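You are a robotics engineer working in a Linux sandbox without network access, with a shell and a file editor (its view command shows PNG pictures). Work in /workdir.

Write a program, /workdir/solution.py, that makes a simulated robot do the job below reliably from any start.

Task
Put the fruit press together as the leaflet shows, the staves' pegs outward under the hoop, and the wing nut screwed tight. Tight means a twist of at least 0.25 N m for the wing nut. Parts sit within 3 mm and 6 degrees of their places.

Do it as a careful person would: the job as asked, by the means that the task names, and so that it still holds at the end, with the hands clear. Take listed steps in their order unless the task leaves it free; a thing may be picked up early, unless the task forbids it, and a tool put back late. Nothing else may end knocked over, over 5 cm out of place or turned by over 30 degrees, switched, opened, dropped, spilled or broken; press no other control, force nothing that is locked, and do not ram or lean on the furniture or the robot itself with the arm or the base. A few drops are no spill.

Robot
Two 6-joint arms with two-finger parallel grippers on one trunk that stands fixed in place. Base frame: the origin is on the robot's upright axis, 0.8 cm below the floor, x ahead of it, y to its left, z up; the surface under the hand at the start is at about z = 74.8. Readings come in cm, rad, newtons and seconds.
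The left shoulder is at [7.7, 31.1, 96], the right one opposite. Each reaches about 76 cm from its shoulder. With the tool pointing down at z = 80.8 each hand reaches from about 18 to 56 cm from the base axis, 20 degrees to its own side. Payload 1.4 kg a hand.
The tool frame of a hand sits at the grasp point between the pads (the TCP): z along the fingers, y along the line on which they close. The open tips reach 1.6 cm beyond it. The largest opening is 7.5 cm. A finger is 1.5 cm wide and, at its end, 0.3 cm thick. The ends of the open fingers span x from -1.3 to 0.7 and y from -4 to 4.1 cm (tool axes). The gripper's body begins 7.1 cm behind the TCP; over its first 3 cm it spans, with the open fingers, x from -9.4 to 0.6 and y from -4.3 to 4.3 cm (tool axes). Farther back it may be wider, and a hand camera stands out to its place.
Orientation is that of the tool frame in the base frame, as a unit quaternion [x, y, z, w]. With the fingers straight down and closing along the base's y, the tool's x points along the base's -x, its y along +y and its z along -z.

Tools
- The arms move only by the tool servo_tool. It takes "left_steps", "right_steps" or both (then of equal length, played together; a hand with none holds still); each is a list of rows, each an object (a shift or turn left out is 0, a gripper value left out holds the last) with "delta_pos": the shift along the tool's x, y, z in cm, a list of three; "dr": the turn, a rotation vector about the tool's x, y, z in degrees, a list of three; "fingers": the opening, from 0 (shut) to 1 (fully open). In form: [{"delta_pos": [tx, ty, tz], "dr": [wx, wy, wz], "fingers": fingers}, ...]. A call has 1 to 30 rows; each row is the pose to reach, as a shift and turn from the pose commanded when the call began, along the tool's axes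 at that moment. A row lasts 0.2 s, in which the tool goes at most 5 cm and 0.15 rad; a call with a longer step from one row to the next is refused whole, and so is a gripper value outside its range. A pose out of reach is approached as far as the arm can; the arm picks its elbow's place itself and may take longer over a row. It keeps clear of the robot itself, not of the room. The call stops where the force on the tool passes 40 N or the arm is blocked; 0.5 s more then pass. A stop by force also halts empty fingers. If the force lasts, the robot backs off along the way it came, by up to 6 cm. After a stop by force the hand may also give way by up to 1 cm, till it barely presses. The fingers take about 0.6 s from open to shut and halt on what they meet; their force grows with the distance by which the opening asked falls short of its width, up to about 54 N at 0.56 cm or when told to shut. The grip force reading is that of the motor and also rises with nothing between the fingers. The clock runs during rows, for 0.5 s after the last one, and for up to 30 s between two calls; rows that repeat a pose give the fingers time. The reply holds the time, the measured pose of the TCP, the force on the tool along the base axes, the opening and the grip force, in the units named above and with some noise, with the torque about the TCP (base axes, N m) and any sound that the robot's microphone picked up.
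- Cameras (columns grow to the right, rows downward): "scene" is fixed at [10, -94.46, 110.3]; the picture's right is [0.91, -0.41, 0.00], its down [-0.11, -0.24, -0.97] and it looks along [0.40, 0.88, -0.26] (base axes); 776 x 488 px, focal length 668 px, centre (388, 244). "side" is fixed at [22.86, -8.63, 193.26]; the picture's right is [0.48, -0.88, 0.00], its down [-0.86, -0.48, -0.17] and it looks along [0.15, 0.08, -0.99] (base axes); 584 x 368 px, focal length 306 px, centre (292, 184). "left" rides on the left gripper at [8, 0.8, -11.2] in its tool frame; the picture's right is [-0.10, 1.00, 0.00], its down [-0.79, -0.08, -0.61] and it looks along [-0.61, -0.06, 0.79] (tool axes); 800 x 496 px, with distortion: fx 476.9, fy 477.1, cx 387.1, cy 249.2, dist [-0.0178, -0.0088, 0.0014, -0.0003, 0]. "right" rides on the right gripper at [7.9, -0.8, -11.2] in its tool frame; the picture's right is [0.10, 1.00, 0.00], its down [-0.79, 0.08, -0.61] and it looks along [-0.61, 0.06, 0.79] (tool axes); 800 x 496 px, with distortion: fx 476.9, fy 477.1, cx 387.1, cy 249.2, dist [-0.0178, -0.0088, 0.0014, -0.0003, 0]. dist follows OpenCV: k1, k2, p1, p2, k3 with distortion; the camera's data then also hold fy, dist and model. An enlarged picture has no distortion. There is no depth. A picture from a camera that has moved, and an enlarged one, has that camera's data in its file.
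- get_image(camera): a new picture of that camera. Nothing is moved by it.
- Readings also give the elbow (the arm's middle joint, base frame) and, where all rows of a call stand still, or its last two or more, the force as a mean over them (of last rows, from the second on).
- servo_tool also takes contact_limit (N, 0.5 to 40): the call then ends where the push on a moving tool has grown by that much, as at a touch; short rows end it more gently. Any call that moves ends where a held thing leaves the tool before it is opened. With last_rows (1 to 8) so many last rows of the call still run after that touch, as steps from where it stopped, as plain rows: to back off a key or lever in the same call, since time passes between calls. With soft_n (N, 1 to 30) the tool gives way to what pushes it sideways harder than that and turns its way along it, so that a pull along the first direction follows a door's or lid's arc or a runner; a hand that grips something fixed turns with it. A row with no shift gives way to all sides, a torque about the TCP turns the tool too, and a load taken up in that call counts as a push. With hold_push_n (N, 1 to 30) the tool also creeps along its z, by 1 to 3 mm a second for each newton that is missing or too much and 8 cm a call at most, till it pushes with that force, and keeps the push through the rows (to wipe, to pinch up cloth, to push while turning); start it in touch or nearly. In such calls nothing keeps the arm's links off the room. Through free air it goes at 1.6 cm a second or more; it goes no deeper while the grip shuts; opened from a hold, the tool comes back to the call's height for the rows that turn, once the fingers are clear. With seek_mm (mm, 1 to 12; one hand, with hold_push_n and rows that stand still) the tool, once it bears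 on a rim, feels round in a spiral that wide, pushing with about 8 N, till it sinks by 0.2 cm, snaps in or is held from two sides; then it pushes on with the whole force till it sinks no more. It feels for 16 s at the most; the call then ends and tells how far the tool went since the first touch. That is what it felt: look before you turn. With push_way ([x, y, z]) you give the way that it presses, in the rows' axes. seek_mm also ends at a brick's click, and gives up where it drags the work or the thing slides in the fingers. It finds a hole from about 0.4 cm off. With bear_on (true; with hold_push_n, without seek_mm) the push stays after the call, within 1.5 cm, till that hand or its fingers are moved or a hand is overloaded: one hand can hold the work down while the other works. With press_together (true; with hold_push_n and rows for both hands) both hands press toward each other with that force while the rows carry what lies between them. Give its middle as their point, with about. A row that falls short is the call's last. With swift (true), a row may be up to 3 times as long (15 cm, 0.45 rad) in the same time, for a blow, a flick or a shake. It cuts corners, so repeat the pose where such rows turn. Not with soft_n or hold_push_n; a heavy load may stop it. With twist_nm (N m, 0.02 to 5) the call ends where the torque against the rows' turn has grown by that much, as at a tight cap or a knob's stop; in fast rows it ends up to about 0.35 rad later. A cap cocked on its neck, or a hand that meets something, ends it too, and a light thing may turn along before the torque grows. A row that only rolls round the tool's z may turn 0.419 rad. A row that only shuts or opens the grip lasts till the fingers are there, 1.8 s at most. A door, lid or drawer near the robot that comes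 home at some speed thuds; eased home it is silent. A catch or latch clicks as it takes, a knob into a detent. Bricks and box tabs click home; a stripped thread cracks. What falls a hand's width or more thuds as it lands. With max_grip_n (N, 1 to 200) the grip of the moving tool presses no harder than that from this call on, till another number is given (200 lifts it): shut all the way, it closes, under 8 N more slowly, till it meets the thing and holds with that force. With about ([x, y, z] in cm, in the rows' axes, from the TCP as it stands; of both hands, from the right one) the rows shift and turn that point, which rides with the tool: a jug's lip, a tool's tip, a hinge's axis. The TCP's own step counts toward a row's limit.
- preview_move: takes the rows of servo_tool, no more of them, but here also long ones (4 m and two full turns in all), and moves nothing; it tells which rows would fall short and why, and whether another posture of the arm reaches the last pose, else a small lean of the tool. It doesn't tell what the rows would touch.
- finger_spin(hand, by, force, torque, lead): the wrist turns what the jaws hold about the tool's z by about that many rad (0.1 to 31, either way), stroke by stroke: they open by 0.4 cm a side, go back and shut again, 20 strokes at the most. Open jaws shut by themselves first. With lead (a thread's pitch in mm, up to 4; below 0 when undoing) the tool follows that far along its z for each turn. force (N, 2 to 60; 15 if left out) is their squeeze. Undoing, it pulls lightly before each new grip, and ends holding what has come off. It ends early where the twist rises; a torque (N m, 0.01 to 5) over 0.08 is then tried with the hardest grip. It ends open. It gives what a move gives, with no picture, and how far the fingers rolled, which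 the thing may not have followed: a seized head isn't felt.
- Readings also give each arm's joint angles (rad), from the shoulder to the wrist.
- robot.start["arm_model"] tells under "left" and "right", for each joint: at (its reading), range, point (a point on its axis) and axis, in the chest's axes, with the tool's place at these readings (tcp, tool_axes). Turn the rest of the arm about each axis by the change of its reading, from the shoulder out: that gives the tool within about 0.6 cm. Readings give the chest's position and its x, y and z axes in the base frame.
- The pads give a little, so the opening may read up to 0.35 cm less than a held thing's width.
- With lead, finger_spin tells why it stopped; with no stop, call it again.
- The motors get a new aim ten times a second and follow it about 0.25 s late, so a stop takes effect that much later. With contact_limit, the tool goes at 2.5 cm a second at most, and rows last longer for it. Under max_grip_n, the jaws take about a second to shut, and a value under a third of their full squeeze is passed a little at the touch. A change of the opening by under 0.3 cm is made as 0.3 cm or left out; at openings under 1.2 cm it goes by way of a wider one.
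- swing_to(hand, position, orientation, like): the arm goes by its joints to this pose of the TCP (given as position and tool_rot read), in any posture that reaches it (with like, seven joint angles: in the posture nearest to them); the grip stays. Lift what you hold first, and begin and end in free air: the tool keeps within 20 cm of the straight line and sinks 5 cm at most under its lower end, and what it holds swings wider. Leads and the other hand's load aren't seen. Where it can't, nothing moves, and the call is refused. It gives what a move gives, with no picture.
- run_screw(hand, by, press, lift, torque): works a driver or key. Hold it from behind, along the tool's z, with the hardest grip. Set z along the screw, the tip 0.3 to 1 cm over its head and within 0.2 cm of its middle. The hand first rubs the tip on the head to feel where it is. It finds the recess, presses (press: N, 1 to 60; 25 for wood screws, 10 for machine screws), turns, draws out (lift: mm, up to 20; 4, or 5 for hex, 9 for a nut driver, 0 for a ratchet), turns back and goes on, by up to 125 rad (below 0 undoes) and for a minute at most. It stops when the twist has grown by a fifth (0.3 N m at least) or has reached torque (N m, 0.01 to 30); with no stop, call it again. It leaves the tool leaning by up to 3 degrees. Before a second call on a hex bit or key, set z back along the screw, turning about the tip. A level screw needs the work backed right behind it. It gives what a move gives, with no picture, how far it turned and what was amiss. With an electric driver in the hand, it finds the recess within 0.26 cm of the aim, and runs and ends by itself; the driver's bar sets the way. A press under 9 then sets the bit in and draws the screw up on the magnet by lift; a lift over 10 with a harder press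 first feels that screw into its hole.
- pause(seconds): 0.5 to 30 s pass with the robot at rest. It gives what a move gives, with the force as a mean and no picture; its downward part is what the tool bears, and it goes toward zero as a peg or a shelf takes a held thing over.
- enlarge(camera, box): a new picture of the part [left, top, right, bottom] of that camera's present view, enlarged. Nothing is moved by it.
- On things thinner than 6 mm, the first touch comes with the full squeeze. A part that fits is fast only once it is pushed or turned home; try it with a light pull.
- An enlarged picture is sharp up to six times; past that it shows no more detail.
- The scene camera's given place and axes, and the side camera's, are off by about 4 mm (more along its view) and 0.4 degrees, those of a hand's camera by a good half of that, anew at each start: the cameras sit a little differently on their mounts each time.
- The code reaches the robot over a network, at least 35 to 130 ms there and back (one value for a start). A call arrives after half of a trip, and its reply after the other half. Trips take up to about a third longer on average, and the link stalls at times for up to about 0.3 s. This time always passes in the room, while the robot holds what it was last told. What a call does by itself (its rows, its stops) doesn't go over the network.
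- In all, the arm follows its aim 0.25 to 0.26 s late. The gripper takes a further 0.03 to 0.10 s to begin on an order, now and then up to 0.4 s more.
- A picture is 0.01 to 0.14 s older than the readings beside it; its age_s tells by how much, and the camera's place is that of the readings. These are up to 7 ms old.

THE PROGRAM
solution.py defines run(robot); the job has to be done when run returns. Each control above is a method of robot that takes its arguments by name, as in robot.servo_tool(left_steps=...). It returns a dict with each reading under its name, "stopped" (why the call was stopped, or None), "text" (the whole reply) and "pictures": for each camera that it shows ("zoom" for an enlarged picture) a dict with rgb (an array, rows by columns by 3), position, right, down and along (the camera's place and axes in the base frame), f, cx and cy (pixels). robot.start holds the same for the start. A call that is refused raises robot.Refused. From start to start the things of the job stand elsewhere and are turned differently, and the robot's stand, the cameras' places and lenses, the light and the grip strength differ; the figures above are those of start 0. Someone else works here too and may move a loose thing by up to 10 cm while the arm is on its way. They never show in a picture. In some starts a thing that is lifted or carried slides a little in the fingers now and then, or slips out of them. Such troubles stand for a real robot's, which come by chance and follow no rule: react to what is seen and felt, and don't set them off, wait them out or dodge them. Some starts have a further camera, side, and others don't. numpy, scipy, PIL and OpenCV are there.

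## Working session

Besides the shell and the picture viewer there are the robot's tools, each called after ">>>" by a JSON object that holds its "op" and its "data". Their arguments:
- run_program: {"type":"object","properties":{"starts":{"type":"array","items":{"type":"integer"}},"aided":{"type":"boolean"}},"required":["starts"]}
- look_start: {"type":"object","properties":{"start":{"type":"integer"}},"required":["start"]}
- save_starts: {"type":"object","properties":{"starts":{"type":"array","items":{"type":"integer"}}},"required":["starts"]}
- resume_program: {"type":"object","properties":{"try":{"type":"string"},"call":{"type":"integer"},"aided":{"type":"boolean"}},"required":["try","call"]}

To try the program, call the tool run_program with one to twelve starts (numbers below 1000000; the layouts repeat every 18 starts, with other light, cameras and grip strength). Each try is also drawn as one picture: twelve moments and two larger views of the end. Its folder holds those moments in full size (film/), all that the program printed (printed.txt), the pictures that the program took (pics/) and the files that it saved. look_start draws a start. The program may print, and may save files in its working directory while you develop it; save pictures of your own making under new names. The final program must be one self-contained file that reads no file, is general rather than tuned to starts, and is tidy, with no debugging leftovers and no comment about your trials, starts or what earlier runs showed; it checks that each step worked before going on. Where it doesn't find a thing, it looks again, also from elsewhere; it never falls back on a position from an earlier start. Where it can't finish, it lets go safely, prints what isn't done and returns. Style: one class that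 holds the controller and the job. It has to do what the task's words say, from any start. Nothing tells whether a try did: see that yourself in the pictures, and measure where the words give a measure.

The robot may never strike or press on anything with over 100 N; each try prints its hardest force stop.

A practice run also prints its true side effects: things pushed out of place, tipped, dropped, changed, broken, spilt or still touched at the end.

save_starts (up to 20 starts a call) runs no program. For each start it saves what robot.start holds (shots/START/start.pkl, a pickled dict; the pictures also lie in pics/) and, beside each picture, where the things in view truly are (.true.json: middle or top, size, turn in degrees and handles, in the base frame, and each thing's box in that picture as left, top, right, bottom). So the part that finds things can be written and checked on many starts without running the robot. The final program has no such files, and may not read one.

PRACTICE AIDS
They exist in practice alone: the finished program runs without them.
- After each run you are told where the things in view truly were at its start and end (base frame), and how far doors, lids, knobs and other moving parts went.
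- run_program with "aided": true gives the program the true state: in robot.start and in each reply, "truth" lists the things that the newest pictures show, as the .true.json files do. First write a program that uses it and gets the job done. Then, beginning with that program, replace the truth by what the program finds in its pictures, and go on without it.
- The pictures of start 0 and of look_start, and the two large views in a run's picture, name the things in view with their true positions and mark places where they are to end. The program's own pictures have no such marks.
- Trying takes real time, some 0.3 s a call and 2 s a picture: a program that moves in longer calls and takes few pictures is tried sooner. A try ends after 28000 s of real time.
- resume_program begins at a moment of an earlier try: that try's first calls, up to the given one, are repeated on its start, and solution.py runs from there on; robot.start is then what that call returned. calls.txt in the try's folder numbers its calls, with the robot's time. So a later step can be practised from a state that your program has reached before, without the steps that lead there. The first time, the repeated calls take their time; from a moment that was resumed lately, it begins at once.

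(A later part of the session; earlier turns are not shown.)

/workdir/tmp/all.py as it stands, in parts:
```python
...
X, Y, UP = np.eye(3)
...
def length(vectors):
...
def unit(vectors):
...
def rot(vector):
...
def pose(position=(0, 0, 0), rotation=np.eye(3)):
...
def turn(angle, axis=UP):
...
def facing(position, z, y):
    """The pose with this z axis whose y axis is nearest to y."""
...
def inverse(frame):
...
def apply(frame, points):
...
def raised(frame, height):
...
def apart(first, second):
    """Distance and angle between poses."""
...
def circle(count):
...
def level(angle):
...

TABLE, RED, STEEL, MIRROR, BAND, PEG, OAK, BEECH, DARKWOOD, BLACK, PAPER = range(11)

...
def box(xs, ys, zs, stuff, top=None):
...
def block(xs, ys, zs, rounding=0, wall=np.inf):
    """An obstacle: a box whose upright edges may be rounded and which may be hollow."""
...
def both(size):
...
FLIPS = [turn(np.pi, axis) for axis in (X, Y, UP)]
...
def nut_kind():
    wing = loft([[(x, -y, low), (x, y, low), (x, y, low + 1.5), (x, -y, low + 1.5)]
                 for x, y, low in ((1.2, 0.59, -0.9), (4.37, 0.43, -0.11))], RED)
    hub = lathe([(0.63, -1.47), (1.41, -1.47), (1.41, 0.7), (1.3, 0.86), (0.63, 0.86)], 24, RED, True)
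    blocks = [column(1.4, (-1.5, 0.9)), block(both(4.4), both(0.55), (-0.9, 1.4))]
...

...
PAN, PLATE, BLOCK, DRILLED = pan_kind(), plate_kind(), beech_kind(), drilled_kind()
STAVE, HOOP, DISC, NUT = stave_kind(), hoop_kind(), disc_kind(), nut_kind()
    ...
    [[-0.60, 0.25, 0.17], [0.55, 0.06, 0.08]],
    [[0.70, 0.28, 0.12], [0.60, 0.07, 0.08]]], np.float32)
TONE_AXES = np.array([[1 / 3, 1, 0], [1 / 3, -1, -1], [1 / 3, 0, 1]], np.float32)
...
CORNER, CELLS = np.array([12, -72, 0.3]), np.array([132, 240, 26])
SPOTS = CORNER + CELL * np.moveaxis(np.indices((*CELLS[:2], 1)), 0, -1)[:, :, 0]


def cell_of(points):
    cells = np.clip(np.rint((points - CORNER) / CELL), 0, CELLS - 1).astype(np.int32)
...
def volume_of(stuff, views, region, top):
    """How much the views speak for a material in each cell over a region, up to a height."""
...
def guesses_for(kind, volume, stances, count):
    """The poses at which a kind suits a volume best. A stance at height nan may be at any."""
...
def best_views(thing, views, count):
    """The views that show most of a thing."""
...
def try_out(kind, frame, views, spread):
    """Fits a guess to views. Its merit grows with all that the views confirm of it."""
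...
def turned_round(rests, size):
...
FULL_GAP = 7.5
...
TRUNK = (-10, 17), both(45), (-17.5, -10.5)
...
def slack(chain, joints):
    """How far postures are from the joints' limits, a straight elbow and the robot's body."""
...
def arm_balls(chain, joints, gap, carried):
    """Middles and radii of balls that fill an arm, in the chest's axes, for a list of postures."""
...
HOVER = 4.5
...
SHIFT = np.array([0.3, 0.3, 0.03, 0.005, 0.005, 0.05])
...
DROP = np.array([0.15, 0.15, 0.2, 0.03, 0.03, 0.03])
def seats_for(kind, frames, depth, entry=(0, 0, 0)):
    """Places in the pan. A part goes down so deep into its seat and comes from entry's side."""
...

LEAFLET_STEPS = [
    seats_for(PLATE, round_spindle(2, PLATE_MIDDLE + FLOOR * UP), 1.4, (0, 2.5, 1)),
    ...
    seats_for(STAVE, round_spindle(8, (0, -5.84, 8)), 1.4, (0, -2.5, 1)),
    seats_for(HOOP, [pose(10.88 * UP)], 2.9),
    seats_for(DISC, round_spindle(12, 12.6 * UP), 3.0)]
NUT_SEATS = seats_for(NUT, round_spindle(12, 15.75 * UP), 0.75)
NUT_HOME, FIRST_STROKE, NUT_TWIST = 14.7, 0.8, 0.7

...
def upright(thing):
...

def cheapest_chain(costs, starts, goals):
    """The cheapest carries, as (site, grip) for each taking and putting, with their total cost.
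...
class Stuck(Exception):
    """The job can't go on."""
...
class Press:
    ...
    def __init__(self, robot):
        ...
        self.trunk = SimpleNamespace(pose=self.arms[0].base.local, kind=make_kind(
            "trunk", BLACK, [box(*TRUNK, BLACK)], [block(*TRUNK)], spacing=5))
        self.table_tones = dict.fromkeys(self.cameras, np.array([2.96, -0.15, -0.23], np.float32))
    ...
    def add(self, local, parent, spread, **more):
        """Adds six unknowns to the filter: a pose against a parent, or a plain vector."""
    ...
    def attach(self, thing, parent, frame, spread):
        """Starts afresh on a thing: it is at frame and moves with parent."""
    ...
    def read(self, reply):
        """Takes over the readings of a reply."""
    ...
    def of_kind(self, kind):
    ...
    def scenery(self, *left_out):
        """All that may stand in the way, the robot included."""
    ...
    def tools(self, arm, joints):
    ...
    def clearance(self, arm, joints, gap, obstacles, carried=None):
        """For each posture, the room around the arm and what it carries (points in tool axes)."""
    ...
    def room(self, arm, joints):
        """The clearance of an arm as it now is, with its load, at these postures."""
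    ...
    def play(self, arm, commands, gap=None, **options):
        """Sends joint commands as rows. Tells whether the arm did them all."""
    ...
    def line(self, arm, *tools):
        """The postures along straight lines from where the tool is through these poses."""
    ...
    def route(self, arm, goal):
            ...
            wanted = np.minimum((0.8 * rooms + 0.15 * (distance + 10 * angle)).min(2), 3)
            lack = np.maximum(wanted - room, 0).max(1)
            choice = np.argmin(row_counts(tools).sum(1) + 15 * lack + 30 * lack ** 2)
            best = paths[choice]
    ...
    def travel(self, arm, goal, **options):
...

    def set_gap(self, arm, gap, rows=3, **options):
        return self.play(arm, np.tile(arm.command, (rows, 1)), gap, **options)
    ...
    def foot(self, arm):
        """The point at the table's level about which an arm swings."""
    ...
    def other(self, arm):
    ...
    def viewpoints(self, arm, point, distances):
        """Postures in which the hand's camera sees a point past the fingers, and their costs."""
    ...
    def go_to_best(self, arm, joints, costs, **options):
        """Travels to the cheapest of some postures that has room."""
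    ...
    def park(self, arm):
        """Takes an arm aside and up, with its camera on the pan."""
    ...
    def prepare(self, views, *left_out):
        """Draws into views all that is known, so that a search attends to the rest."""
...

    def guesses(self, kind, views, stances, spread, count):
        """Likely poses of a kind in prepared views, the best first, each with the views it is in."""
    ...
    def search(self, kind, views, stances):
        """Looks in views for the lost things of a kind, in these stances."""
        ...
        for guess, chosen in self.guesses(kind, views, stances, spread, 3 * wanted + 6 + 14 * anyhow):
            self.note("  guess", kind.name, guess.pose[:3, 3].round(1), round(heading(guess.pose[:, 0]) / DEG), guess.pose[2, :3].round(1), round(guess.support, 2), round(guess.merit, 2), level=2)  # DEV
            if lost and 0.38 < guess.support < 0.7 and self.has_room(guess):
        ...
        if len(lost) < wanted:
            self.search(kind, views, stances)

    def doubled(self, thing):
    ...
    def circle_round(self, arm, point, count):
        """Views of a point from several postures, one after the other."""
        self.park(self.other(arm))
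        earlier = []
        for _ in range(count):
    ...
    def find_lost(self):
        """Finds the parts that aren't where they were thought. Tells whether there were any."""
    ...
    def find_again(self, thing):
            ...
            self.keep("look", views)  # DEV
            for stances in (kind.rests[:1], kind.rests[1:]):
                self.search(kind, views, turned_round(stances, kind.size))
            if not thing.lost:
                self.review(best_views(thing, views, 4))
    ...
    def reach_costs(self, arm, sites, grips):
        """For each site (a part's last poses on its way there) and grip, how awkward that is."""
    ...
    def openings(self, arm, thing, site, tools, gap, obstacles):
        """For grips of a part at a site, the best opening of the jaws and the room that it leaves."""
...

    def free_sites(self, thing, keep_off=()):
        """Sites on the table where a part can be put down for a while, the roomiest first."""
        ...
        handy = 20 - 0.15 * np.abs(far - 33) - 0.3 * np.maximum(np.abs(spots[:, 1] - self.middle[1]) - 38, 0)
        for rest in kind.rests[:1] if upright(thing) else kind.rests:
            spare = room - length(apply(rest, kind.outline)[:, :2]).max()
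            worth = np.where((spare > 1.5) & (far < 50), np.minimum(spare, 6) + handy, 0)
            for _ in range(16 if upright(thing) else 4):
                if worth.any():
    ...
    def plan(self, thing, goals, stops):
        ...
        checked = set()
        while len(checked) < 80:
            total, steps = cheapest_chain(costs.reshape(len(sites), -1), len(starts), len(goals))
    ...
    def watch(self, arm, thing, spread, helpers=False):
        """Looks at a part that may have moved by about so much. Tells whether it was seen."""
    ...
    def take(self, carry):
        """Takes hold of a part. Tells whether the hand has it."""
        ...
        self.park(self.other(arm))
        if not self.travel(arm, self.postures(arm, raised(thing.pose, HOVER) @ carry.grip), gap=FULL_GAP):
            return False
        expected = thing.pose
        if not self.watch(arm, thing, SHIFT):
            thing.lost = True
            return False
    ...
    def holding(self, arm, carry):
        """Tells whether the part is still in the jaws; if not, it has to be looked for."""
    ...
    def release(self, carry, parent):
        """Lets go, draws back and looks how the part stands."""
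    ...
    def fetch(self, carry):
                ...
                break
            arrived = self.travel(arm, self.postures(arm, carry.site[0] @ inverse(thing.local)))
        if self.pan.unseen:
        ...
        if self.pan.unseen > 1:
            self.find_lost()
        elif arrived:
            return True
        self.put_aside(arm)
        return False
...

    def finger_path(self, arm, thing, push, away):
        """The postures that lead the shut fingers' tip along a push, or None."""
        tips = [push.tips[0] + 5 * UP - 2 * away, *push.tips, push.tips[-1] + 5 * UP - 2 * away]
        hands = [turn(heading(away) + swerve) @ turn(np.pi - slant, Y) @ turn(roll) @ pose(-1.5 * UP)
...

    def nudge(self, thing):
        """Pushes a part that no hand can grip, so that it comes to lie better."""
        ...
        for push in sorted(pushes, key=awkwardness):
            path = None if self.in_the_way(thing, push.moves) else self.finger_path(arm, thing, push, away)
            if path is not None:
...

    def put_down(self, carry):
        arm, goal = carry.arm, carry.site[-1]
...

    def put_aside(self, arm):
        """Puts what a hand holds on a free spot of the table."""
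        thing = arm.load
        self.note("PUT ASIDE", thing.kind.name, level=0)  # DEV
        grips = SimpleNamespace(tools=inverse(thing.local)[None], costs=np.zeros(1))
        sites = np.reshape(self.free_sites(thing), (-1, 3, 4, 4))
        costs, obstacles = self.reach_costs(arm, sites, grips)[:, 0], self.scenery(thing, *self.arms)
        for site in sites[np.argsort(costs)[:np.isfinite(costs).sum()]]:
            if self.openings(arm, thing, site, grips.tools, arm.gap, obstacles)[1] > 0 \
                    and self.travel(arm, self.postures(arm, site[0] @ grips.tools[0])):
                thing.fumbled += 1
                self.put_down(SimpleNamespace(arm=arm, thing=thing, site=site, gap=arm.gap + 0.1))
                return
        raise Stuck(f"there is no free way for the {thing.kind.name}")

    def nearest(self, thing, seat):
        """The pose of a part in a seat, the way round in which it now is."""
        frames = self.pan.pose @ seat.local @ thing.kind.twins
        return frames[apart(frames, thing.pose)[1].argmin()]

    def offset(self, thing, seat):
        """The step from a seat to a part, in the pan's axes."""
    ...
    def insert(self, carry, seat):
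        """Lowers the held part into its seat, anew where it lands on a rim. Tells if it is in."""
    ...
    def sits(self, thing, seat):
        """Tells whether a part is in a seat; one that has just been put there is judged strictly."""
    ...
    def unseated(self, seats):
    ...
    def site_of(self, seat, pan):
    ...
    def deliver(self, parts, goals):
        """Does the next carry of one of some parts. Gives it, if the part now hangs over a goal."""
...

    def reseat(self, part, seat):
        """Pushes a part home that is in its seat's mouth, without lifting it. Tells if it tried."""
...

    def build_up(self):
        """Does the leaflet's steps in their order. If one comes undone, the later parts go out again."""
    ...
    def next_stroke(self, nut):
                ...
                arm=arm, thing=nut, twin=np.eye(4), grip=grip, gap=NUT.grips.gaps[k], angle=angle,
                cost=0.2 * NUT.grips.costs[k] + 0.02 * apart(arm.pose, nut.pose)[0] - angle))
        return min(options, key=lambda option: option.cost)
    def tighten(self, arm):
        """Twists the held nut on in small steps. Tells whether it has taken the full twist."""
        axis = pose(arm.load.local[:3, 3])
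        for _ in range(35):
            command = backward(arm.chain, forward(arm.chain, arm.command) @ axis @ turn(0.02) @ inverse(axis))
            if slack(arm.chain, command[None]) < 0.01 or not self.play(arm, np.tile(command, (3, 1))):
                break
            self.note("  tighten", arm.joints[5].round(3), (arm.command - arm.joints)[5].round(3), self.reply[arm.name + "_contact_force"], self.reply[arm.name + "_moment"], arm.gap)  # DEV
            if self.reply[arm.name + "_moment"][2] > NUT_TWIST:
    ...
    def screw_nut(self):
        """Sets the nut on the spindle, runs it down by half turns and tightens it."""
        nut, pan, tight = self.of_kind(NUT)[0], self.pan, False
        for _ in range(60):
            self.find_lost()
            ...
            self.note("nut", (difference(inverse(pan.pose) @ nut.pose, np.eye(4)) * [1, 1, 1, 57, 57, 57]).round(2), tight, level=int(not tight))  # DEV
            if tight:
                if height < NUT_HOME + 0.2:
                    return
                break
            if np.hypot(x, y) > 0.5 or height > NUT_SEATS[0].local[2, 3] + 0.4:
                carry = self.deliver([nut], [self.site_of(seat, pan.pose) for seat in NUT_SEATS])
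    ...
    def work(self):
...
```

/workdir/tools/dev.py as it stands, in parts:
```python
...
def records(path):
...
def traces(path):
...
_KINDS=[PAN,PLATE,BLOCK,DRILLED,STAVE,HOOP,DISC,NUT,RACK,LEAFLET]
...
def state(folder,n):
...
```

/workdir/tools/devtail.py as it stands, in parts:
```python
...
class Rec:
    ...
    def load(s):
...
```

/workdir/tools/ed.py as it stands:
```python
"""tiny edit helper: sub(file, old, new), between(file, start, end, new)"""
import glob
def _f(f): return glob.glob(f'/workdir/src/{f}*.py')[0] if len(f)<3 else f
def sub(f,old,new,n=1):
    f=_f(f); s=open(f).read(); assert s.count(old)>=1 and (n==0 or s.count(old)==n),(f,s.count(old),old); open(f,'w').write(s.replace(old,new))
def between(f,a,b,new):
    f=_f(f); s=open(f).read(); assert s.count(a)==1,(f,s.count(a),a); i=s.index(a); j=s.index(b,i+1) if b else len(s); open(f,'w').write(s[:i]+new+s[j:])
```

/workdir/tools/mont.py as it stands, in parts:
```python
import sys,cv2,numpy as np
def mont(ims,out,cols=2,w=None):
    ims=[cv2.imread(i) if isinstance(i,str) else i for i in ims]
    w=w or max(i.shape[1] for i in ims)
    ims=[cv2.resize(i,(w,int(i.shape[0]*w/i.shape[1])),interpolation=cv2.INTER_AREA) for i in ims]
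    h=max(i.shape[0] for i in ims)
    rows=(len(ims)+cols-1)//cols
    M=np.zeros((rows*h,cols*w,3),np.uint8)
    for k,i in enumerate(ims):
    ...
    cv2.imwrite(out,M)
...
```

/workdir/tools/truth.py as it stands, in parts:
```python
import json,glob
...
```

View /workdir/tmp/a.jpg

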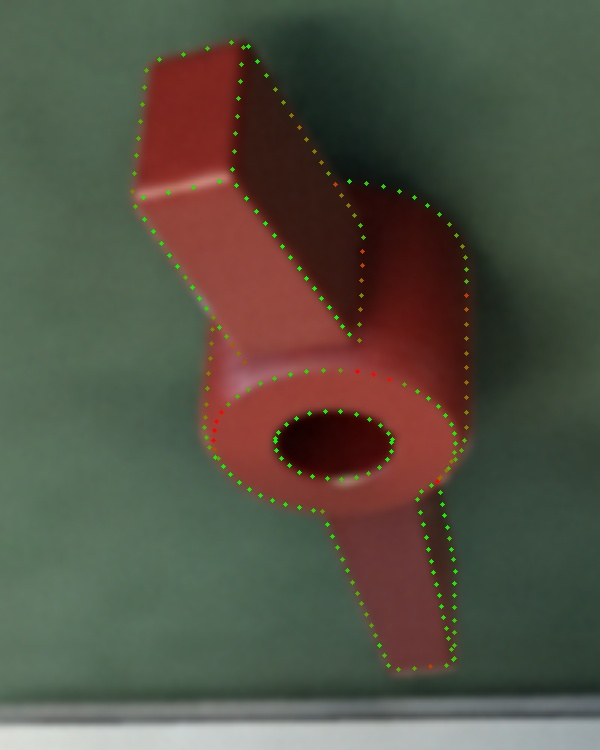

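```bash
cd /workdir && for d in runs/*/; do [ -f $d/log.txt ] || continue; g=$(grep -c "gripped" $d/log.txt); [ $g -gt 0 ] && echo "$d grips $g slips $(grep -c -E 'left the tool' $d/log.txt) $(grep -E 'left the tool' $d/log.txt | cut -c1-20 | tr '\n' ' ') look $(grep -c 'LOOK FOR' $d/log.txt)"; done; python3 - <<'E'
import re,glob
for f in sorted(glob.glob('/workdir/runs/*/log.txt')):
    last=''
    for l in open(f):
        if 'watch' in l: last=l.split('watch')[1].split('[')[0]
        if 'in hand' in l:
            v=[float(x) for x in re.findall(r'-?\d+\.\d*',l.split('in hand')[1])][:6]
            if len(v)==6 and (max(map(abs,v[:3]))>.45 or max(map(abs,v[3:]))>4): print(f.split('/')[3],l.split()[0],last,v)
E
grep -h "watch" runs/02[34]*/log.txt | python3 -c "
import sys,re,collections,numpy as np
D=collections.defaultdict(list)
for l in sys.stdin:
    k,v=l.split('watch ')[1].split(' [',1); v=np.array(eval('['+v))
    if len(v): D[k,len(v)>1].append(v[:,0]@v[:,1]/v[:,1].sum())
for k in sorted(D): print(k,len(D[k]),np.percentile(D[k],[0,10,50]).round(2))
"
```

```text
runs/011_start10/ grips 6 slips 0  look 0
runs/011_start6/ grips 7 slips 0  look 0
runs/013_start10/ grips 10 slips 0  look 0
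runs/013_start6/ grips 1 slips 0  look 0
runs/015_start10/ grips 9 slips 0  look 0
runs/017_start28/ grips 9 slips 1 [410|264|131] STOPPE  look 0
runs/018_start19/ grips 3 slips 0  look 11
runs/019_start10/ grips 11 slips 1 [314|194|107] STOPPE  look 1
runs/019_start4/ grips 1 slips 0  look 10
runs/021_start10/ grips 1 slips 0  look 0
runs/023_start55/ grips 19 slips 0  look 4
runs/023_start71/ grips 25 slips 0  look 3
runs/024_start79/ grips 34 slips 0  look 1
runs/024_start82/ grips 19 slips 0  look 1
023_start55 [413|236|154]  beech block  [0.55, -0.06, -0.22, 0.43, 5.96, -0.7]
024_start79 [746|470|242]  hoop  [0.23, -0.01, 0.55, 0.05, 2.93, 0.28]
('beech block', False) 50 [0.62 0.73 0.82]
('beech block', True) 21 [0.78 0.79 0.85]
('disc', False) 11 [0.77 0.82 0.86]
('disc', True) 14 [0.51 0.55 0.75]
('drilled block', False) 18 [0.65 0.71 0.81]
('drilled block', True) 8 [0.72 0.75 0.82]
('half plate', False) 32 [0.69 0.78 0.85]
('half plate', True) 18 [0.78 0.79 0.85]
('hoop', False) 23 [0.54 0.61 0.66]
('hoop', True) 27 [0.59 0.6  0.66]
('pan', False) 3 [0.73 0.73 0.74]
('stave', False) 128 [0.13 0.73 0.83]
('stave', True) 77 [0.73 0.77 0.83]
('wing nut', False) 17 [0.5  0.6  0.61]
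('wing nut', True) 16 [0.16 0.68 0.69]
```

```bash
cd /workdir && cat > tmp/t.py <<'E'
from dev import *
for f in sorted(glob.glob('runs/02[234]*')):
    if not glob.glob(f+'/st/*'): continue
    R=records(f); P=None
    for n,(name,k,r) in enumerate(R):
        if isinstance(r,dict) and 'would meet' in r['text']:
            P=P or state(f[5:],os.path.basename(sorted(glob.glob(f+'/st/*'))[0])[:-4])
            l=[l for l in r['text'].splitlines() if 'would meet' in l][0]
            arm=P.arms['right_steps' in k]; P.read(r)
            T=[t for t in traces(f) if t['t']==r['t']][0]; q=T['chunk']
            o=P.other(arm)
            print(f,n,l[55:200]); print('  slack',slack(arm.chain,q).round(2)); print('  other',P.clearance(arm,q,arm.gap,[o]+o.links).round(1)); print('  trunk',P.clearance(arm,q,arm.gap,[P.trunk]).round(1))
            import re; i=int(re.search(r'row (\d+)',l).group(1))-1; print('  ',q[i],P.tools(arm,q[i])[:3,3],'other',o.joints,o.pose[:3,3])
E
./py tmp/t.py
```

```text
runs/024_start79 367 n: row 14 (row 14: the arm would meet the robot's body; short by 0.5 cm and 0.052 rad)
  slack [ 0.18  0.2   0.22  0.24  0.26  0.28  0.3   0.32  0.32  0.19  0.06 -0.06 -0.17 -0.24 -0.25 -0.21 -0.21 -0.15 -0.05  0.07]
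  other [15.6 15.7 15.9 16.2 16.4 16.7 16.7 16.7 16.7 16.7 16.7 16.6 16.  15.6 15.2 14.9 14.8 14.9 15.2 15.7]
  trunk [5.1 5.1 5.1 5.1 5.1 5.1 5.1 5.1 5.1 5.1 5.1 5.1 5.1 5.1 5.1 5.1 5.1 5.1 5.1 5.1]
   [-0.305 -0.289  2.373  1.086  0.91  -0.023] [21.833 24.585 18.875] other [-0.262 -0.405  1.917  1.335  1.006 -1.544] [ 28.887 -30.435  29.638]
runs/024_start82 415 n: row 7 (row 7: the arm would meet the robot's body; short by 0.3 cm and 0.0 rad)
  slack [0.21 0.19 0.18 0.18 0.18 0.17 0.15 0.15 0.15]
  other [12.3 11.5 10.3  9.1  8.1  7.5  7.3  7.3  7.3]
  trunk [2.4 1.9 1.7 1.6 1.3 1.1 1.1 1.1 1.1]
   [-0.17  -0.105  2.615  0.661  1.581  0.694] [20.654 29.633  8.609] other [-0.145 -0.261  1.899  1.421  0.962 -0.896] [ 25.583 -26.561  28.933]
runs/024_start82 498 n: row 6 (row 6: the arm would meet the other arm; short by 0.4 cm and 0.0 rad)
  slack [0.25 0.25 0.24 0.23 0.21 0.2  0.2  0.2  0.2 ]
  other [-2.9 -3.9 -4.8 -4.1 -3.9 -3.8 -3.7 -3.7 -3.7]
  trunk [6.8 6.8 6.8 6.8 6.8 6.8 6.8 6.8 6.8]
   [1.092 0.947 0.905 0.542 1.576 0.003] [ 33.924 -24.796  15.759] other [-0.152 -0.257  1.89   1.428  0.955 -0.906] [ 25.706 -26.622  29.113]
```

```bash
cd /workdir && cp -r src old/src_ctx5 && cat > tmp/e.py <<'E'
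from ed import *
# gloss
sub('b',"TABLE, RED, STEEL, MIRROR, BAND, PEG, OAK, BEECH, DARKWOOD, BLACK, PAPER = range(11)","TABLE, RED, STEEL, MIRROR, BAND, PEG, OAK, BEECH, DARKWOOD, BLACK, PAPER, GLOSS = range(12)")
sub('d',"    [[0.70, 0.28, 0.12], [0.60, 0.07, 0.08]]], np.float32)","    [[0.70, 0.28, 0.12], [0.60, 0.07, 0.08]],\n    [[-0.45, 0.95, 0.08], [0.60, 0.45, 0.10]]], np.float32)")
sub('c',"(4.37, 0.43, -0.11))], RED)","(4.37, 0.43, -0.11))], GLOSS)")
sub('c',"(0.63, 0.86)], 24, RED, True)","(0.63, 0.86)], 24, GLOSS, True)")
# trunk, route
sub('f','''"trunk", BLACK, [box(*TRUNK, BLACK)], [block(*TRUNK)], spacing=5))''','''"trunk", BLACK, [box(*TRUNK, BLACK)], [block(*np.add(TRUNK, both(1)))], spacing=5))''')
sub('g',"            lack = np.maximum(wanted - room, 0).max(1)\n","            lack = np.maximum(wanted - room, -12 * slack(arm.chain, joints)).max(1, initial=0)\n")
sub('g',"    def set_gap(self",'''    def approach(self, arm, goal, **options):
        """Travels to a posture, after the other arm has swung aside if it is close to that."""
        other = self.other(arm)
        joints = other.joints - other.side * np.outer(np.arange(0, 1.5, 0.25), np.eye(6)[0])
        (mine, thick), (theirs, thickness) = (arm_balls(each.chain, postures, FULL_GAP, None)
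                                              for each, postures in ((arm, goal[None]), (other, joints)))
        gaps = (length(theirs[:, :, None] - mine) - thick - thickness[:, None]).min((1, 2))
        choice = np.argmax(np.minimum(gaps, 6) + 5 * np.minimum(self.room(other, joints), 2))
        if choice and gaps[0] < 4:
            self.note("make way", other.name, gaps.round(1), choice)  # DEV
            self.travel(other, joints[choice], rest=0)
        return self.travel(arm, goal, **options)

    def set_gap(self''')
sub('j',"if not self.travel(arm, self.postures(arm, raised(thing.pose, HOVER)","if not self.approach(arm, self.postures(arm, raised(thing.pose, HOVER)")
sub('j',"        if not self.watch(arm, thing, SHIFT):\n","        if not self.watch(arm, thing, SHIFT) and thing.fumbled < 3:\n")
sub('j',"arrived = self.travel(","arrived = self.approach(")
# pushes
between('j',"        self.park(self.other(arm))\n        if self.travel(arm, path[0], gap=FULL_GAP):","    def put_down(",'''        if self.poke(arm, thing, push, path):
            self.attach(thing, None, push.moves[-1] @ thing.pose, SHIFT)
            self.go_to_best(arm, *self.viewpoints(arm, thing.pose[:3, 3], (33, 39)), gap=FULL_GAP)
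            thing.lost = True

''')
sub('j',"    def nudge(self",'''    def poke(self, arm, thing, push, path):
        """Does a push along a path of postures. Tells whether the part was there for it."""
        expected = thing.pose
        self.park(self.other(arm))
        if not self.approach(arm, path[0], gap=FULL_GAP):
            return False
        thing.lost = not self.watch(arm, thing, SHIFT, thing.parent is self.pan)
        if thing.lost or apart(thing.pose, expected)[0] > 0.5:
            return False
        self.set_gap(arm, 0.1)
        for part, force in ((path[1:3], 0), (path[2:-2], 1), (path[-2:], 0)):
            arm.force = force * push.force
            self.follow(arm, part, pace=0.2, free=False)
            self.note("  poked", (arm.pose - self.tools(arm, part[-1]))[:3, 3].round(2), self.reply[arm.name + "_contact_force"])  # DEV
        return True

    def nudge(self''')
sub('e',"def cheapest_chain(",'''def pressing(hoop):
    """The push of a fingertip on the hoop's higher lug."""
    touch = apply(hoop.pose, 8.2 * np.sign(hoop.pose[2, 0]) * X) + 0.8 * UP
    return SimpleNamespace(tips=[touch + height * UP for height in (2.5, 0.4, -0.2, 2.5)],
                           moves=[np.eye(4)], force=-4 * UP)


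def cheapest_chain(''')
between('j',"    def put_aside(","    def nearest(",'''    def put_aside(self, arm):
        """Puts what a hand holds on a free spot of the table, at worst as it hangs in the jaws."""
        thing = arm.load
        self.note("PUT ASIDE", thing.kind.name, level=0)  # DEV
        grips = SimpleNamespace(tools=inverse(thing.local)[None], costs=np.zeros(1))
        lowest = max(apply(thing.local, thing.kind.outline)[:, 2].max(), 2)
        obstacles = self.scenery(thing, *self.arms)
        for rests in (None, [raised(FLIPS[0] @ thing.local, lowest)]):
            sites = np.reshape(self.free_sites(thing, rests=rests), (-1, 3, 4, 4))
            costs = self.reach_costs(arm, sites, grips)[:, 0]
            for site in sites[np.argsort(costs)[:np.isfinite(costs).sum()]]:
                if self.openings(arm, thing, site, grips.tools, arm.gap, obstacles)[1] > 0 \\
                        and self.approach(arm, self.postures(arm, site[0] @ grips.tools[0])):
                    thing.fumbled += 1
                    self.put_down(SimpleNamespace(arm=arm, thing=thing, site=site, gap=arm.gap + 0.1))
                    return
        raise Stuck(f"there is no free way for the {thing.kind.name}")

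''')
sub('i',"def free_sites(self, thing, keep_off=()):","def free_sites(self, thing, keep_off=(), rests=None):")
sub('i',"        for rest in kind.rests[:1] if upright(thing) else kind.rests:\n","        for k, rest in enumerate(rests or (kind.rests[:1] if upright(thing) else kind.rests)):\n")
sub('i',"range(16 if upright(thing) else 4)","range(4 if k else 16)")
sub('i',"while len(checked) < 80:","while len(checked) < 160:")
between('k',"    def reseat(","    def build_up(",'''    def press_hoop(self):
        """Presses the hoop onto the pegs if it hangs on the staves above them. Tells if it did."""
        hoop = self.of_kind(HOOP)[0]
        step = self.offset(hoop, HOOP_SEATS[0])
        if length(step[:2]) > 0.8 or not 0.1 + 0.03 * hoop.fumbled < step[2] < 2.1 or hoop.fumbled > 6:
            return False
        hoop.fumbled += 1
        push = pressing(hoop)
        for arm in sorted(self.arms, key=lambda arm: length(push.tips[0] - self.foot(arm))):
            path = self.finger_path(arm, hoop, push)
            if path is not None and self.poke(arm, hoop, push, path):
                self.set_gap(arm, FULL_GAP)
                hoop.lost = not self.watch(arm, hoop, DROP, helpers=True)
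                self.note("pressed hoop", step[2].round(2), (self.offset(hoop, HOOP_SEATS[0]) * [1, 1, 1, 57, 57, 57]).round(2), level=0)  # DEV
                break
        return True

    def install(self, seats):
        """Does the next carry that gets the parts of a kind into their seats."""
        parts, loose = self.of_kind(seats[0].kind), self.unseated(seats)
        free = [seat for seat in seats if not any(self.sits(part, seat) for part in parts)]
        carry = self.deliver([*filter(self.in_pan, loose)] or loose,
                             [self.site_of(seat, self.pan.pose) for seat in free])
        if carry and self.insert(carry, free[carry.goal]):
            self.release(carry, self.pan)
            self.note("  LEFT", carry.thing.kind.name, (self.offset(carry.thing, free[carry.goal]) * [1, 1, 1, 57, 57, 57]).round(2))  # DEV

''')
sub('k',"            self.find_lost()\n            step = next(","            self.find_lost()\n            if self.press_hoop():\n                continue\n            step = next(")
sub('e',"LEAFLET_STEPS = [","HOOP_SEATS = seats_for(HOOP, [pose(10.88 * UP)], 2.9)\nLEAFLET_STEPS = [")
sub('e',"    seats_for(HOOP, [pose(10.88 * UP)], 2.9),\n    seats_for(DISC","    HOOP_SEATS,\n    seats_for(DISC")
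sub('j','''    def finger_path(self, arm, thing, push, away):
        """The postures that lead the shut fingers' tip along a push, or None."""
        tips = [push.tips[0] + 5 * UP - 2 * away,''','''    def finger_path(self, arm, thing, push):
        """The postures that lead the shut fingers' tip along a push, or None."""
        away = unit((thing.pose[:3, 3] - self.foot(arm)) * (1, 1, 0))
        tips = [push.tips[0] + 5 * UP - 2 * away,''')
sub('j',"self.finger_path(arm, thing, push, away)","self.finger_path(arm, thing, push)")
# nut
sub('e',"14.7, 0.8, 0.7","14.7, 0.8, 0.6")
sub('k',"cost=0.2 * NUT.grips.costs[k]","cost=3 * NUT.grips.costs[k]")
sub('k','''        axis = pose(arm.load.local[:3, 3])
        for _ in range(35):
''','''        axis, first = pose(arm.load.local[:3, 3]), arm.pose
        for _ in range(25):
''')
sub('k','''            if slack(arm.chain, command[None]) < 0.01 or not self.play(arm, np.tile(command, (3, 1))):
                break
''','''            if apart(arm.pose, first)[1] > 0.2 or slack(arm.chain, command[None]) < 0.01 \\
                    or not self.play(arm, np.tile(command, (3, 1))):
                break
''')
sub('k',"        nut, pan, tight = self.of_kind(NUT)[0], self.pan, False\n","        nut, pan, twists, tight = self.of_kind(NUT)[0], self.pan, 0, False\n")
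sub('k','''            if tight:
                if height < NUT_HOME + 0.2:
                    return
                break
''','''            if tight and np.hypot(x, y) < 0.5 and height < NUT_HOME + 0.2:
                return
            twists, tight = twists + tight, False
            if twists > 3:
                break
''')
# search
between('h',"    def guesses(","            self.note(\"  guess\"",'''    def guesses(self, kind, views, stances, spread, count, hunches=()):
        """Likely poses of a kind in prepared views, the best first, each with the views it is in."""
        top = np.nanmin([np.max([apply(stance, kind.outline)[:, 2] for stance in stances]) + 1, 16])
        volume, guesses = volume_of(kind.stuff, views, self.table > -12, top), []
        for frame in [*hunches, *guesses_for(kind, volume, stances, count)]:
            near = [chosen for guess, chosen in guesses if apart(guess.pose, frame)[0] < 3]
            chosen = near[0] if near else best_views(SimpleNamespace(kind=kind, pose=frame), views, 5)
            guesses.append((try_out(kind, frame, chosen, spread), chosen))
        return sorted(guesses, key=lambda pair: -pair[0].merit)

    def search(self, kind, views, stances, hunches=()):
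        """Looks in views for the lost things of a kind: anywhere in these stances, and at hunches."""
        lost = [thing for thing in self.of_kind(kind) if thing.lost]
        if not lost:
            return
        self.prepare(views)
        anyhow, wanted = np.isnan(stances[0][2, 3]), len(lost)
        spread = np.diag([0.6] * 3 + [0.15] * 3 if anyhow else
                         [0.7, 0.7, 0.3, 0.02, 0.02, min(0.25, 1.2 / kind.size)])
        for guess, chosen in self.guesses(kind, views, stances, spread, 3 * wanted + 6 + 14 * anyhow, hunches):
''')
sub('h',"            self.search(kind, views, stances)\n","            self.search(kind, views, stances, hunches)\n")
sub('h','''            for stances in (kind.rests[:1], kind.rests[1:]):
                self.search(kind, views, turned_round(stances, kind.size))
''','''            hunches = [thing.pose @ turn(angle) for angle in circle(16 if kind is NUT else 2)]
            self.search(kind, views, turned_round(kind.rests, kind.size), hunches * bool(thing.parent))
            self.search(kind, views, ANYHOW, hunches[:1])
''')
sub('d',"def cell_of(",'''ANYHOW = [pose((0, 0, np.nan), matrix) for matrix in Rotation.random(1200, 0).as_matrix()]


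def cell_of(''')
sub('d',"[:, :, 0]\n\n\nANYHOW","[:, :, 0]\nANYHOW")
E
./py tmp/e.py; cat > tmp/t.py <<'E'
from dev import *
for k in _KINDS[1:8]: print(k.name,[r[2].round(2).tolist() for r in k.rests])
E
./py tmp/t.py; cat virt_all tools/virt.py
```

```text
#!/bin/bash
F=($(ls /workdir/tmp/fd_*.pkl | sed 's/.*fd_//; s/.pkl//')); n=$((${#F[@]}/2))
./py exp/t_virt.py ${F[@]:0:$n} > tmp/o1.txt 2>&1 & ./py exp/t_virt.py ${F[@]:$n} > tmp/o2.txt 2>&1; wait; cat tmp/o1.txt tmp/o2.txt | cut -c1-420
"""a kinematic stand-in for the robot"""
from dev import *
def virtual(P):
    e=SPOTS[0,P.table[cell_of(P.middle)[0]]>-1,1]; P.space=P.middle+FIRST_SPACE; P.space[0,1:]=min(P.space[0,1],*e),-.4; P.space[1,1]=max(P.space[1,1],*e); P.moves=0; P.out=[]
    for t in P.things: t.peg=1; t.unseen=0; t.leeway=.72
    def follow(arm,path,gap=None,**k):
        if gap is not None: arm.gap=gap
        path=np.vstack([arm.joints,path]); fine=along(path,np.linspace(0,len(path)-1,max(30,len(path))))
        s=slack(arm.chain,fine).min()
        if s<0.0: P.out.append('SLACK%.2f(%s)'%(s,sys._getframe(1).f_code.co_name+'<'+sys._getframe(2).f_code.co_name))
        arm.joints=arm.command=path[-1]; P.refresh(); P.moves+=1; return True
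    P.follow=follow
    take=P.take
    def _take(c):
        P.carry=c; r=take(c); P.out.append('%s%s%s'%(c.arm.name[0].upper(),c.thing.kind.name[:2],'%d'%c.cost if r else '!FAIL')); return r
    P.take=_take
    def set_gap(arm,gap,*a,**k): arm.gap=P.carry.gap-.1 if gap==0 else gap; return True
    P.set_gap=set_gap; P.relax=lambda a:None; P.watch=lambda *a,**k:True
    route=P.route
    def _route(arm,goal):
        r=route(arm,goal)
        if r is None: P.out.append('NOROUTE(%s)'%sys._getframe(2).f_code.co_name)
        return r
    P.route=_route
    release=P.release
    def _release(c,parent):
        P.bring(c.arm,raised(c.thing.pose,.33)[None]); release(c,parent)
    P.release=_release
    def drag(c,place):
        P.bring(c.arm,pose(place,P.pan.pose[:3,:3])[None]); P.attach(P.pan,None,P.pan.pose,SHIFT); c.arm.load=None; c.arm.gap=4
        P.follow(c.arm, P.line(c.arm, raised(c.arm.pose, 1) @ pose(-5 * UP))); P.out.append('pan@%d,%d'%tuple(place[:2]))
    P.drag=drag
    def again(t): t.lost=False; P.out.append('NUDGED')
    P.find_again=again
    return P
def fixed(f):
    P,views=found(f); L=int(f.split('start')[1])
    if L!=49:
        for t,s in zip(P.of_kind(STAVE),[t for t in true_things(P,L) if t.kind is STAVE]): t.local=s.pose; t.lost=False
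    P.refresh(); return virtual(P)
def job(P):
    P.draw_pan_near()
    P.build_up()
    nut=P.of_kind(NUT)[0]
    for _ in range(5):
        c=P.deliver([nut],[P.site_of(s,P.pan.pose) for s in NUT_SEATS])
        if c: break
    P.insert(c,NUT_SEATS[c.goal]); P.bring(c.arm,P.on_spindle(nut,[.4,.8])); P.release(c,P.pan)
    for _ in range(3):
        c=P.next_stroke(nut); P.take(c); P.out[-1]+='/%.1f'%c.angle; P.bring(c.arm,P.on_spindle(nut,np.linspace(0,c.angle,14),-.33)); P.release(c,P.pan)Traceback (most recent call last):
  File "/workdir/tmp/t.py", line 2, in <module>
    for k in _KINDS[1:8]: print(k.name,[r[2].round(2).tolist() for r in k.rests])
             ^^^^^^
NameError: name '_KINDS' is not defined. Did you mean: 'KIND'?
```

```bash
cd /workdir && cat > tmp/t.py <<'E'
from dev import *
for k in [PLATE,BLOCK,DRILLED,STAVE,HOOP,DISC,NUT]: print(k.name,[r[2].round(2).tolist() for r in k.rests])
E
./py tmp/t.py; time ./virt_all
```

```text
half plate [[0.0, 0.0, 1.0, 0.92], [0.0, 0.89, -0.46, 2.02], [0.0, 1.0, 0.0, 2.05], [0.06, -1.0, 0.0, 2.56], [0.0, -0.96, -0.28, 2.59], [0.0, 0.0, -1.0, 2.59], [0.46, 0.0, -0.89, 2.61], [-0.46, 0.0, -0.89, 2.61]]
beech block [[0.0, 0.0, 1.0, 1.94], [1.0, 0.0, 0.0, 1.07], [0.0, 1.0, 0.0, 3.46]]
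drilled block [[0.0, 0.0, 1.0, 1.75], [0.0, 1.0, -0.0, 1.68], [1.0, 0.0, 0.0, 3.97]]
stave [[0.0, 0.0, 1.0, 4.96], [0.0, -1.0, 0.0, 0.5], [0.0, 0.99, 0.13, 1.13], [-1.0, 0.0, 0.0, 1.89], [1.0, 0.0, 0.0, 1.89], [0.0, 0.0, -1.0, 4.92]]
hoop [[0.0, 0.0, 1.0, 0.78], [0.34, -0.94, 0.0, 7.03], [-0.05, -1.0, 0.0, 7.03], [-0.6, 0.8, 0.0, 7.03], [1.0, 0.0, 0.0, 9.57]]
disc [[0.0, 0.0, 1.0, 0.56], [-0.97, 0.26, 0.0, 2.68]]
wing nut [[0.0, 0.0, 1.0, 1.47], [0.0, 0.0, -1.0, 1.39], [0.13, 0.99, 0.0, 1.4], [0.13, -0.99, 0.0, 1.4], [0.0, 0.52, -0.85, 1.41], [-0.09, -0.82, -0.56, 1.55], [1.0, 0.0, 0.0, 4.37]]
L1 [54. -8.] 31s Rst4 Rpa4 pan@43,-12 Rha4 Rha13 Rha8 Rbe5 Rbe12 Rbe5 NUDGED Rdr6 Rst5 Rst6 Rst6 Lst10 Rst5 Lst10 Lst10 Rst5 Lst10 Rst6 Lst6 NUDGED Lho8 Rdi5 Rwi6 Rwi-1/1.7 Rwi-2/3.1 Rwi-3/3.1
L6 [35.  0.] 25s Rpa4 pan@34,-4 Rha4 Rha14 Rha8 Rbe5 Rbe6 Rdr4 Lst7 Lst7 Lst7 Lst9 Rst9 Lst12 Rst5 Lst13 Rst5 Lst13 Lst6 Lho9 Rdi7 Rwi7 Rwi-3/3.1 Rwi-3/3.1 Rwi-3/3.1
L10 [34. -4.] 27s Rha5 Rha7 Rbe10 Rbe5 Rbe10 Rbe6 Rdr4 Lst7 Lst8 Lst8 Lst9 Lst10 Rst6 Lst11 Lst11 Rst6 Lst12 Lst6 Lho9 Rdi5 Rwi4 Rwi0/1.0 Rwi-3/3.1 Rwi-3/3.1
L4 [41. -5.] 35s Rst4 Lst4 NOROUTE(approach) Rpa!FAIL Rpa4 pan@34,-5 Rha8 Rha12 Rha8 Rbe5 Rbe10 Rbe5 Rdr4 Rst5 Rst7 Lst7 Rst8 Lst12 Lst12 Rst8 Rst12 Lst12 Lst6 Lho8 Rdi5 Rwi4 Rwi-3/3.1 Rwi-3/3.1 Rwi-3/3.1
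L0 [45. -1.] 43s Rha4 Rpa4 pan@40,-13 Rha9 Rha9 Rha5 Rbe6 Rwi5 Rbe15 Rbe5 Rdr4 Rst7 Lst10 Rst6 Lst10 Rst5 Lst10 Rst6 Lst10 Rst5 Lst10 Rst5 Rst12 Lst14 Rst6 NUDGED Lho10 Rdi8 Rwi4 Rwi-1/1.3 Rwi-3/3.1 Rwi-3/3.1
L2 [ 45. -11.] 26s Rst4 Rpa4 pan@38,-8 Rha6 Rha9 Rbe9 Rbe5 Rbe10 Rbe5 Rdr4 Rst5 Rst6 Rst7 Rst7 Lst9 Lst11 Lst12 Lst14 Rst6 Lho9 Rdi5 Rwi5 Rwi-1/1.6 Rwi-2/3.1 Rwi-3/3.1
L3 [49.  5.] 21s Lst4 Lpa4 pan@38,11 Rha9 Rha10 Lha5 Rbe11 Lbe6 Rbe11 Lbe6 Rdr5 Lst4 Lst6 Lst6 Lst6 Lst6 Lst6 Lst7 Lst15 Lst5 Lho8 Rdi8 Rwi6 Lwi-2/2.8 Lwi-2/3.1 Lwi-3/3.1
L5 [49. -8.] 19s Rpa4 pan@42,-10 Rha9 Rha4 Rha11 Rha8 Rbe5 Rbe5 Rdr4 Rst5 Rst6 Rst6 Rst6 Rst9 Lst8 Lst6 Lst7 SLACK-0.03(release<_release) SLACK-0.03(travel<approach) Lho9 Rdi7 Rwi7 Rwi-1/1.9 Rwi-2/3.1 Rwi-3/3.1
L8 [47.  1.] 26s Rha4 Rpa4 pan@38,-3 Rha4 Rha8 Rbe6 Rbe17 Rdr4 Lst7 Rst7 Lst8 Lst8 Lst10 Lst10 Rst6 Lst8 Lst13 Lho9 Rdi6 Rwi4 Rwi0/1.1 Rwi-2/3.1 Rwi-3/3.1
L9 [50. -8.] 33s Rbe4 Rpa4 pan@37,-7 Rha4 Rha12 Rha8 Rbe5 Rbe5 Rdr4 Rst5 Rst6 Lst9 Lst10 Lst11 Rst11 Lst13 Rst8 Lst14 Rst5 Lho9 Rdi6 Rwi4 Rwi-1/1.3 Rwi-2/3.1 Rwi-2/3.1
L11 [47. -7.] 28s Rpa4 pan@36,-4 Rha5 Rha11 Rha8 Rbe6 Rbe15 Rbe5 NUDGED Rdr8 Rst6 Lst7 Lst9 Lst9 Lst11 Lst13 Lst15 Rst9 Rst18 Rst5 Lho8 Rdi8 Rwi4 Rwi-1/1.3 Rwi-2/3.1 Rwi-3/3.1
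L13 [48.  4.] 20s Rha4 Lst4 Lpa4 pan@35,3 Rha10 Rha19 Rha7 Rbe7 Lbe16 Lbe6 Rdr4 Lst5 Lst6 Lst6 Lst5 Lst5 Lst6 Lst7 Lst12 Lho8 Rdi6 Rwi6 Lwi-2/3.0 Lwi-3/3.1 Lwi-3/3.1
L14 [40.  5.] 16s Lpa4 pan@33,0 Rha5 Rha10 Rbe10 Rbe6 Rbe9 Rdr4 Lst5 Lst6 Lst5 Lst6 Lst5 Lst6 Lst6 Lst8 Lho8 Rdi7 Rwi4 Lwi-2/2.7 Lwi-3/3.1 Lwi-3/3.1
L15 [55. -2.] 27s Lst4 Rst4 Rpa4 pan@38,-3 Rha5 Rha8 Rbe6 Rbe8 Rdr5 Rst6 Rst7 Lst8 Rst8 Lst10 Lst11 Rst7 Lst10 Rst6 Lst8 Lho9 Rdi7 Rwi4 Rwi-1/1.3 Rwi-3/3.1 Rwi-3/3.1
L16 [51. -6.] 26s Rha5 Rbe4 Rpa4 pan@41,-14 Rha5 Rha9 Rbe5 Rbe16 Rdr4 Rst5 Rst6 Rst7 Rst10 Lst8 Lst10 Lst10 Rst5 Lst12 Rst5 NUDGED Lho8 Rdi6 Rwi6 Rwi0/0.9 Rwi-2/3.1 Rwi-2/3.1
L17 [50. 16.] 26s Lst4 Lpa4 pan@39,15 Rha9 Lha5 Rha8 Lbe10 Lbe5 Lbe11 Lbe5 NUDGED Rdr7 Lst5 Lst5 Lst5 Lst6 Lst5 Lst5 Lst6 Lst7 NUDGED Lho8 NUDGED Rdi8 Lwi9 Lwi-3/3.1 Lwi-3/3.1 Lwi-3/3.1
real	3m56.021s
user	7m22.249s
sys	0m0.443s
```

```bash
cd /workdir && cat > tmp/e.py <<'E'
from ed import *
between('c',"        steady = ","    return rests",'''        rest = raised(inverse(facing((0, 0, 0), up, Y if abs(up[1]) < 0.7 else X)), height)
        sole = apply(inverse(rest), [(0.08 * height + 0.05) * level(angle) for angle in circle(8)])
        steady = (sole @ planes[:, :3].T + planes[:, 3]).max() < 1e-6
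        if steady and all(old[2, :3] @ twin[:3, :3] @ up < 0.97 for old in rests for twin in twins):
            rests.append(rest)
''')
E
./py tmp/e.py; ./py tmp/t.py; cat > exp/x6.py <<'E'
DROPS={'half plate':[0],'beech block':[0],'drilled block':[0],'stave':[0,4,8,12],'hoop':[0],'disc':[0],'wing nut':[0]}
def experiment(P):
    count={}; take,holding=P.take,P.holding; fresh=[False]; rng=np.random.default_rng(int(abs(P.reply['left_position'][0])*100))
    def _take(c):
        r=take(c); fresh[0]=r and c.thing.kind is not PAN; return r
    def _holding(arm,c):
        if fresh[0] and arm.load:
            fresh[0]=False; k=c.thing.kind.name; count[k]=count.get(k,-1)+1
            if count[k] in DROPS[k]:
                tool=arm.pose@pose(rotation=rot(level(rng.uniform(0,7))*rng.uniform(.1,.3)))
                path=P.line(arm,tool)
                if slack(arm.chain,path).min()>0 and P.room(arm,path).min()>.3: P.follow(arm,path,rest=0)
                P.note('TEST DROP',k,level=0); P.set_gap(arm,arm.gap+1.2,1); P.set_gap(arm,0)
        return holding(arm,c)
    P.take,P.holding=_take,_holding
    if globals().get('SKIP_NUT'):
        def stop(*a): raise Stuck('test ends')
        P.next_stroke=stop
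    P.work()
SKIP_NUT=True
E
./build exp/x6.py
```

```text
half plate [[0.0, 0.0, 1.0, 0.92], [0.0, 0.89, -0.46, 2.02], [0.0, 1.0, 0.0, 2.05], [0.0, 0.0, -1.0, 2.59], [0.46, 0.0, -0.89, 2.61], [-0.46, 0.0, -0.89, 2.61]]
beech block [[0.0, 0.0, 1.0, 1.94], [1.0, 0.0, 0.0, 1.07], [0.0, 1.0, 0.0, 3.46]]
drilled block [[0.0, 0.0, 1.0, 1.75], [0.0, 1.0, -0.0, 1.68], [1.0, 0.0, 0.0, 3.97]]
stave [[0.0, 0.0, 1.0, 4.96], [0.0, -1.0, 0.0, 0.5], [0.0, 0.99, 0.13, 1.13], [-1.0, 0.0, 0.0, 1.89], [1.0, 0.0, 0.0, 1.89]]
hoop [[0.0, 0.0, 1.0, 0.78]]
disc [[0.0, 0.0, 1.0, 0.56]]
wing nut [[0.0, 0.0, 1.0, 1.47], [0.0, 0.0, -1.0, 1.39], [0.13, 0.99, 0.0, 1.4], [0.13, -0.99, 0.0, 1.4], [0.0, 0.52, -0.85, 1.41]]
2443 lines
```

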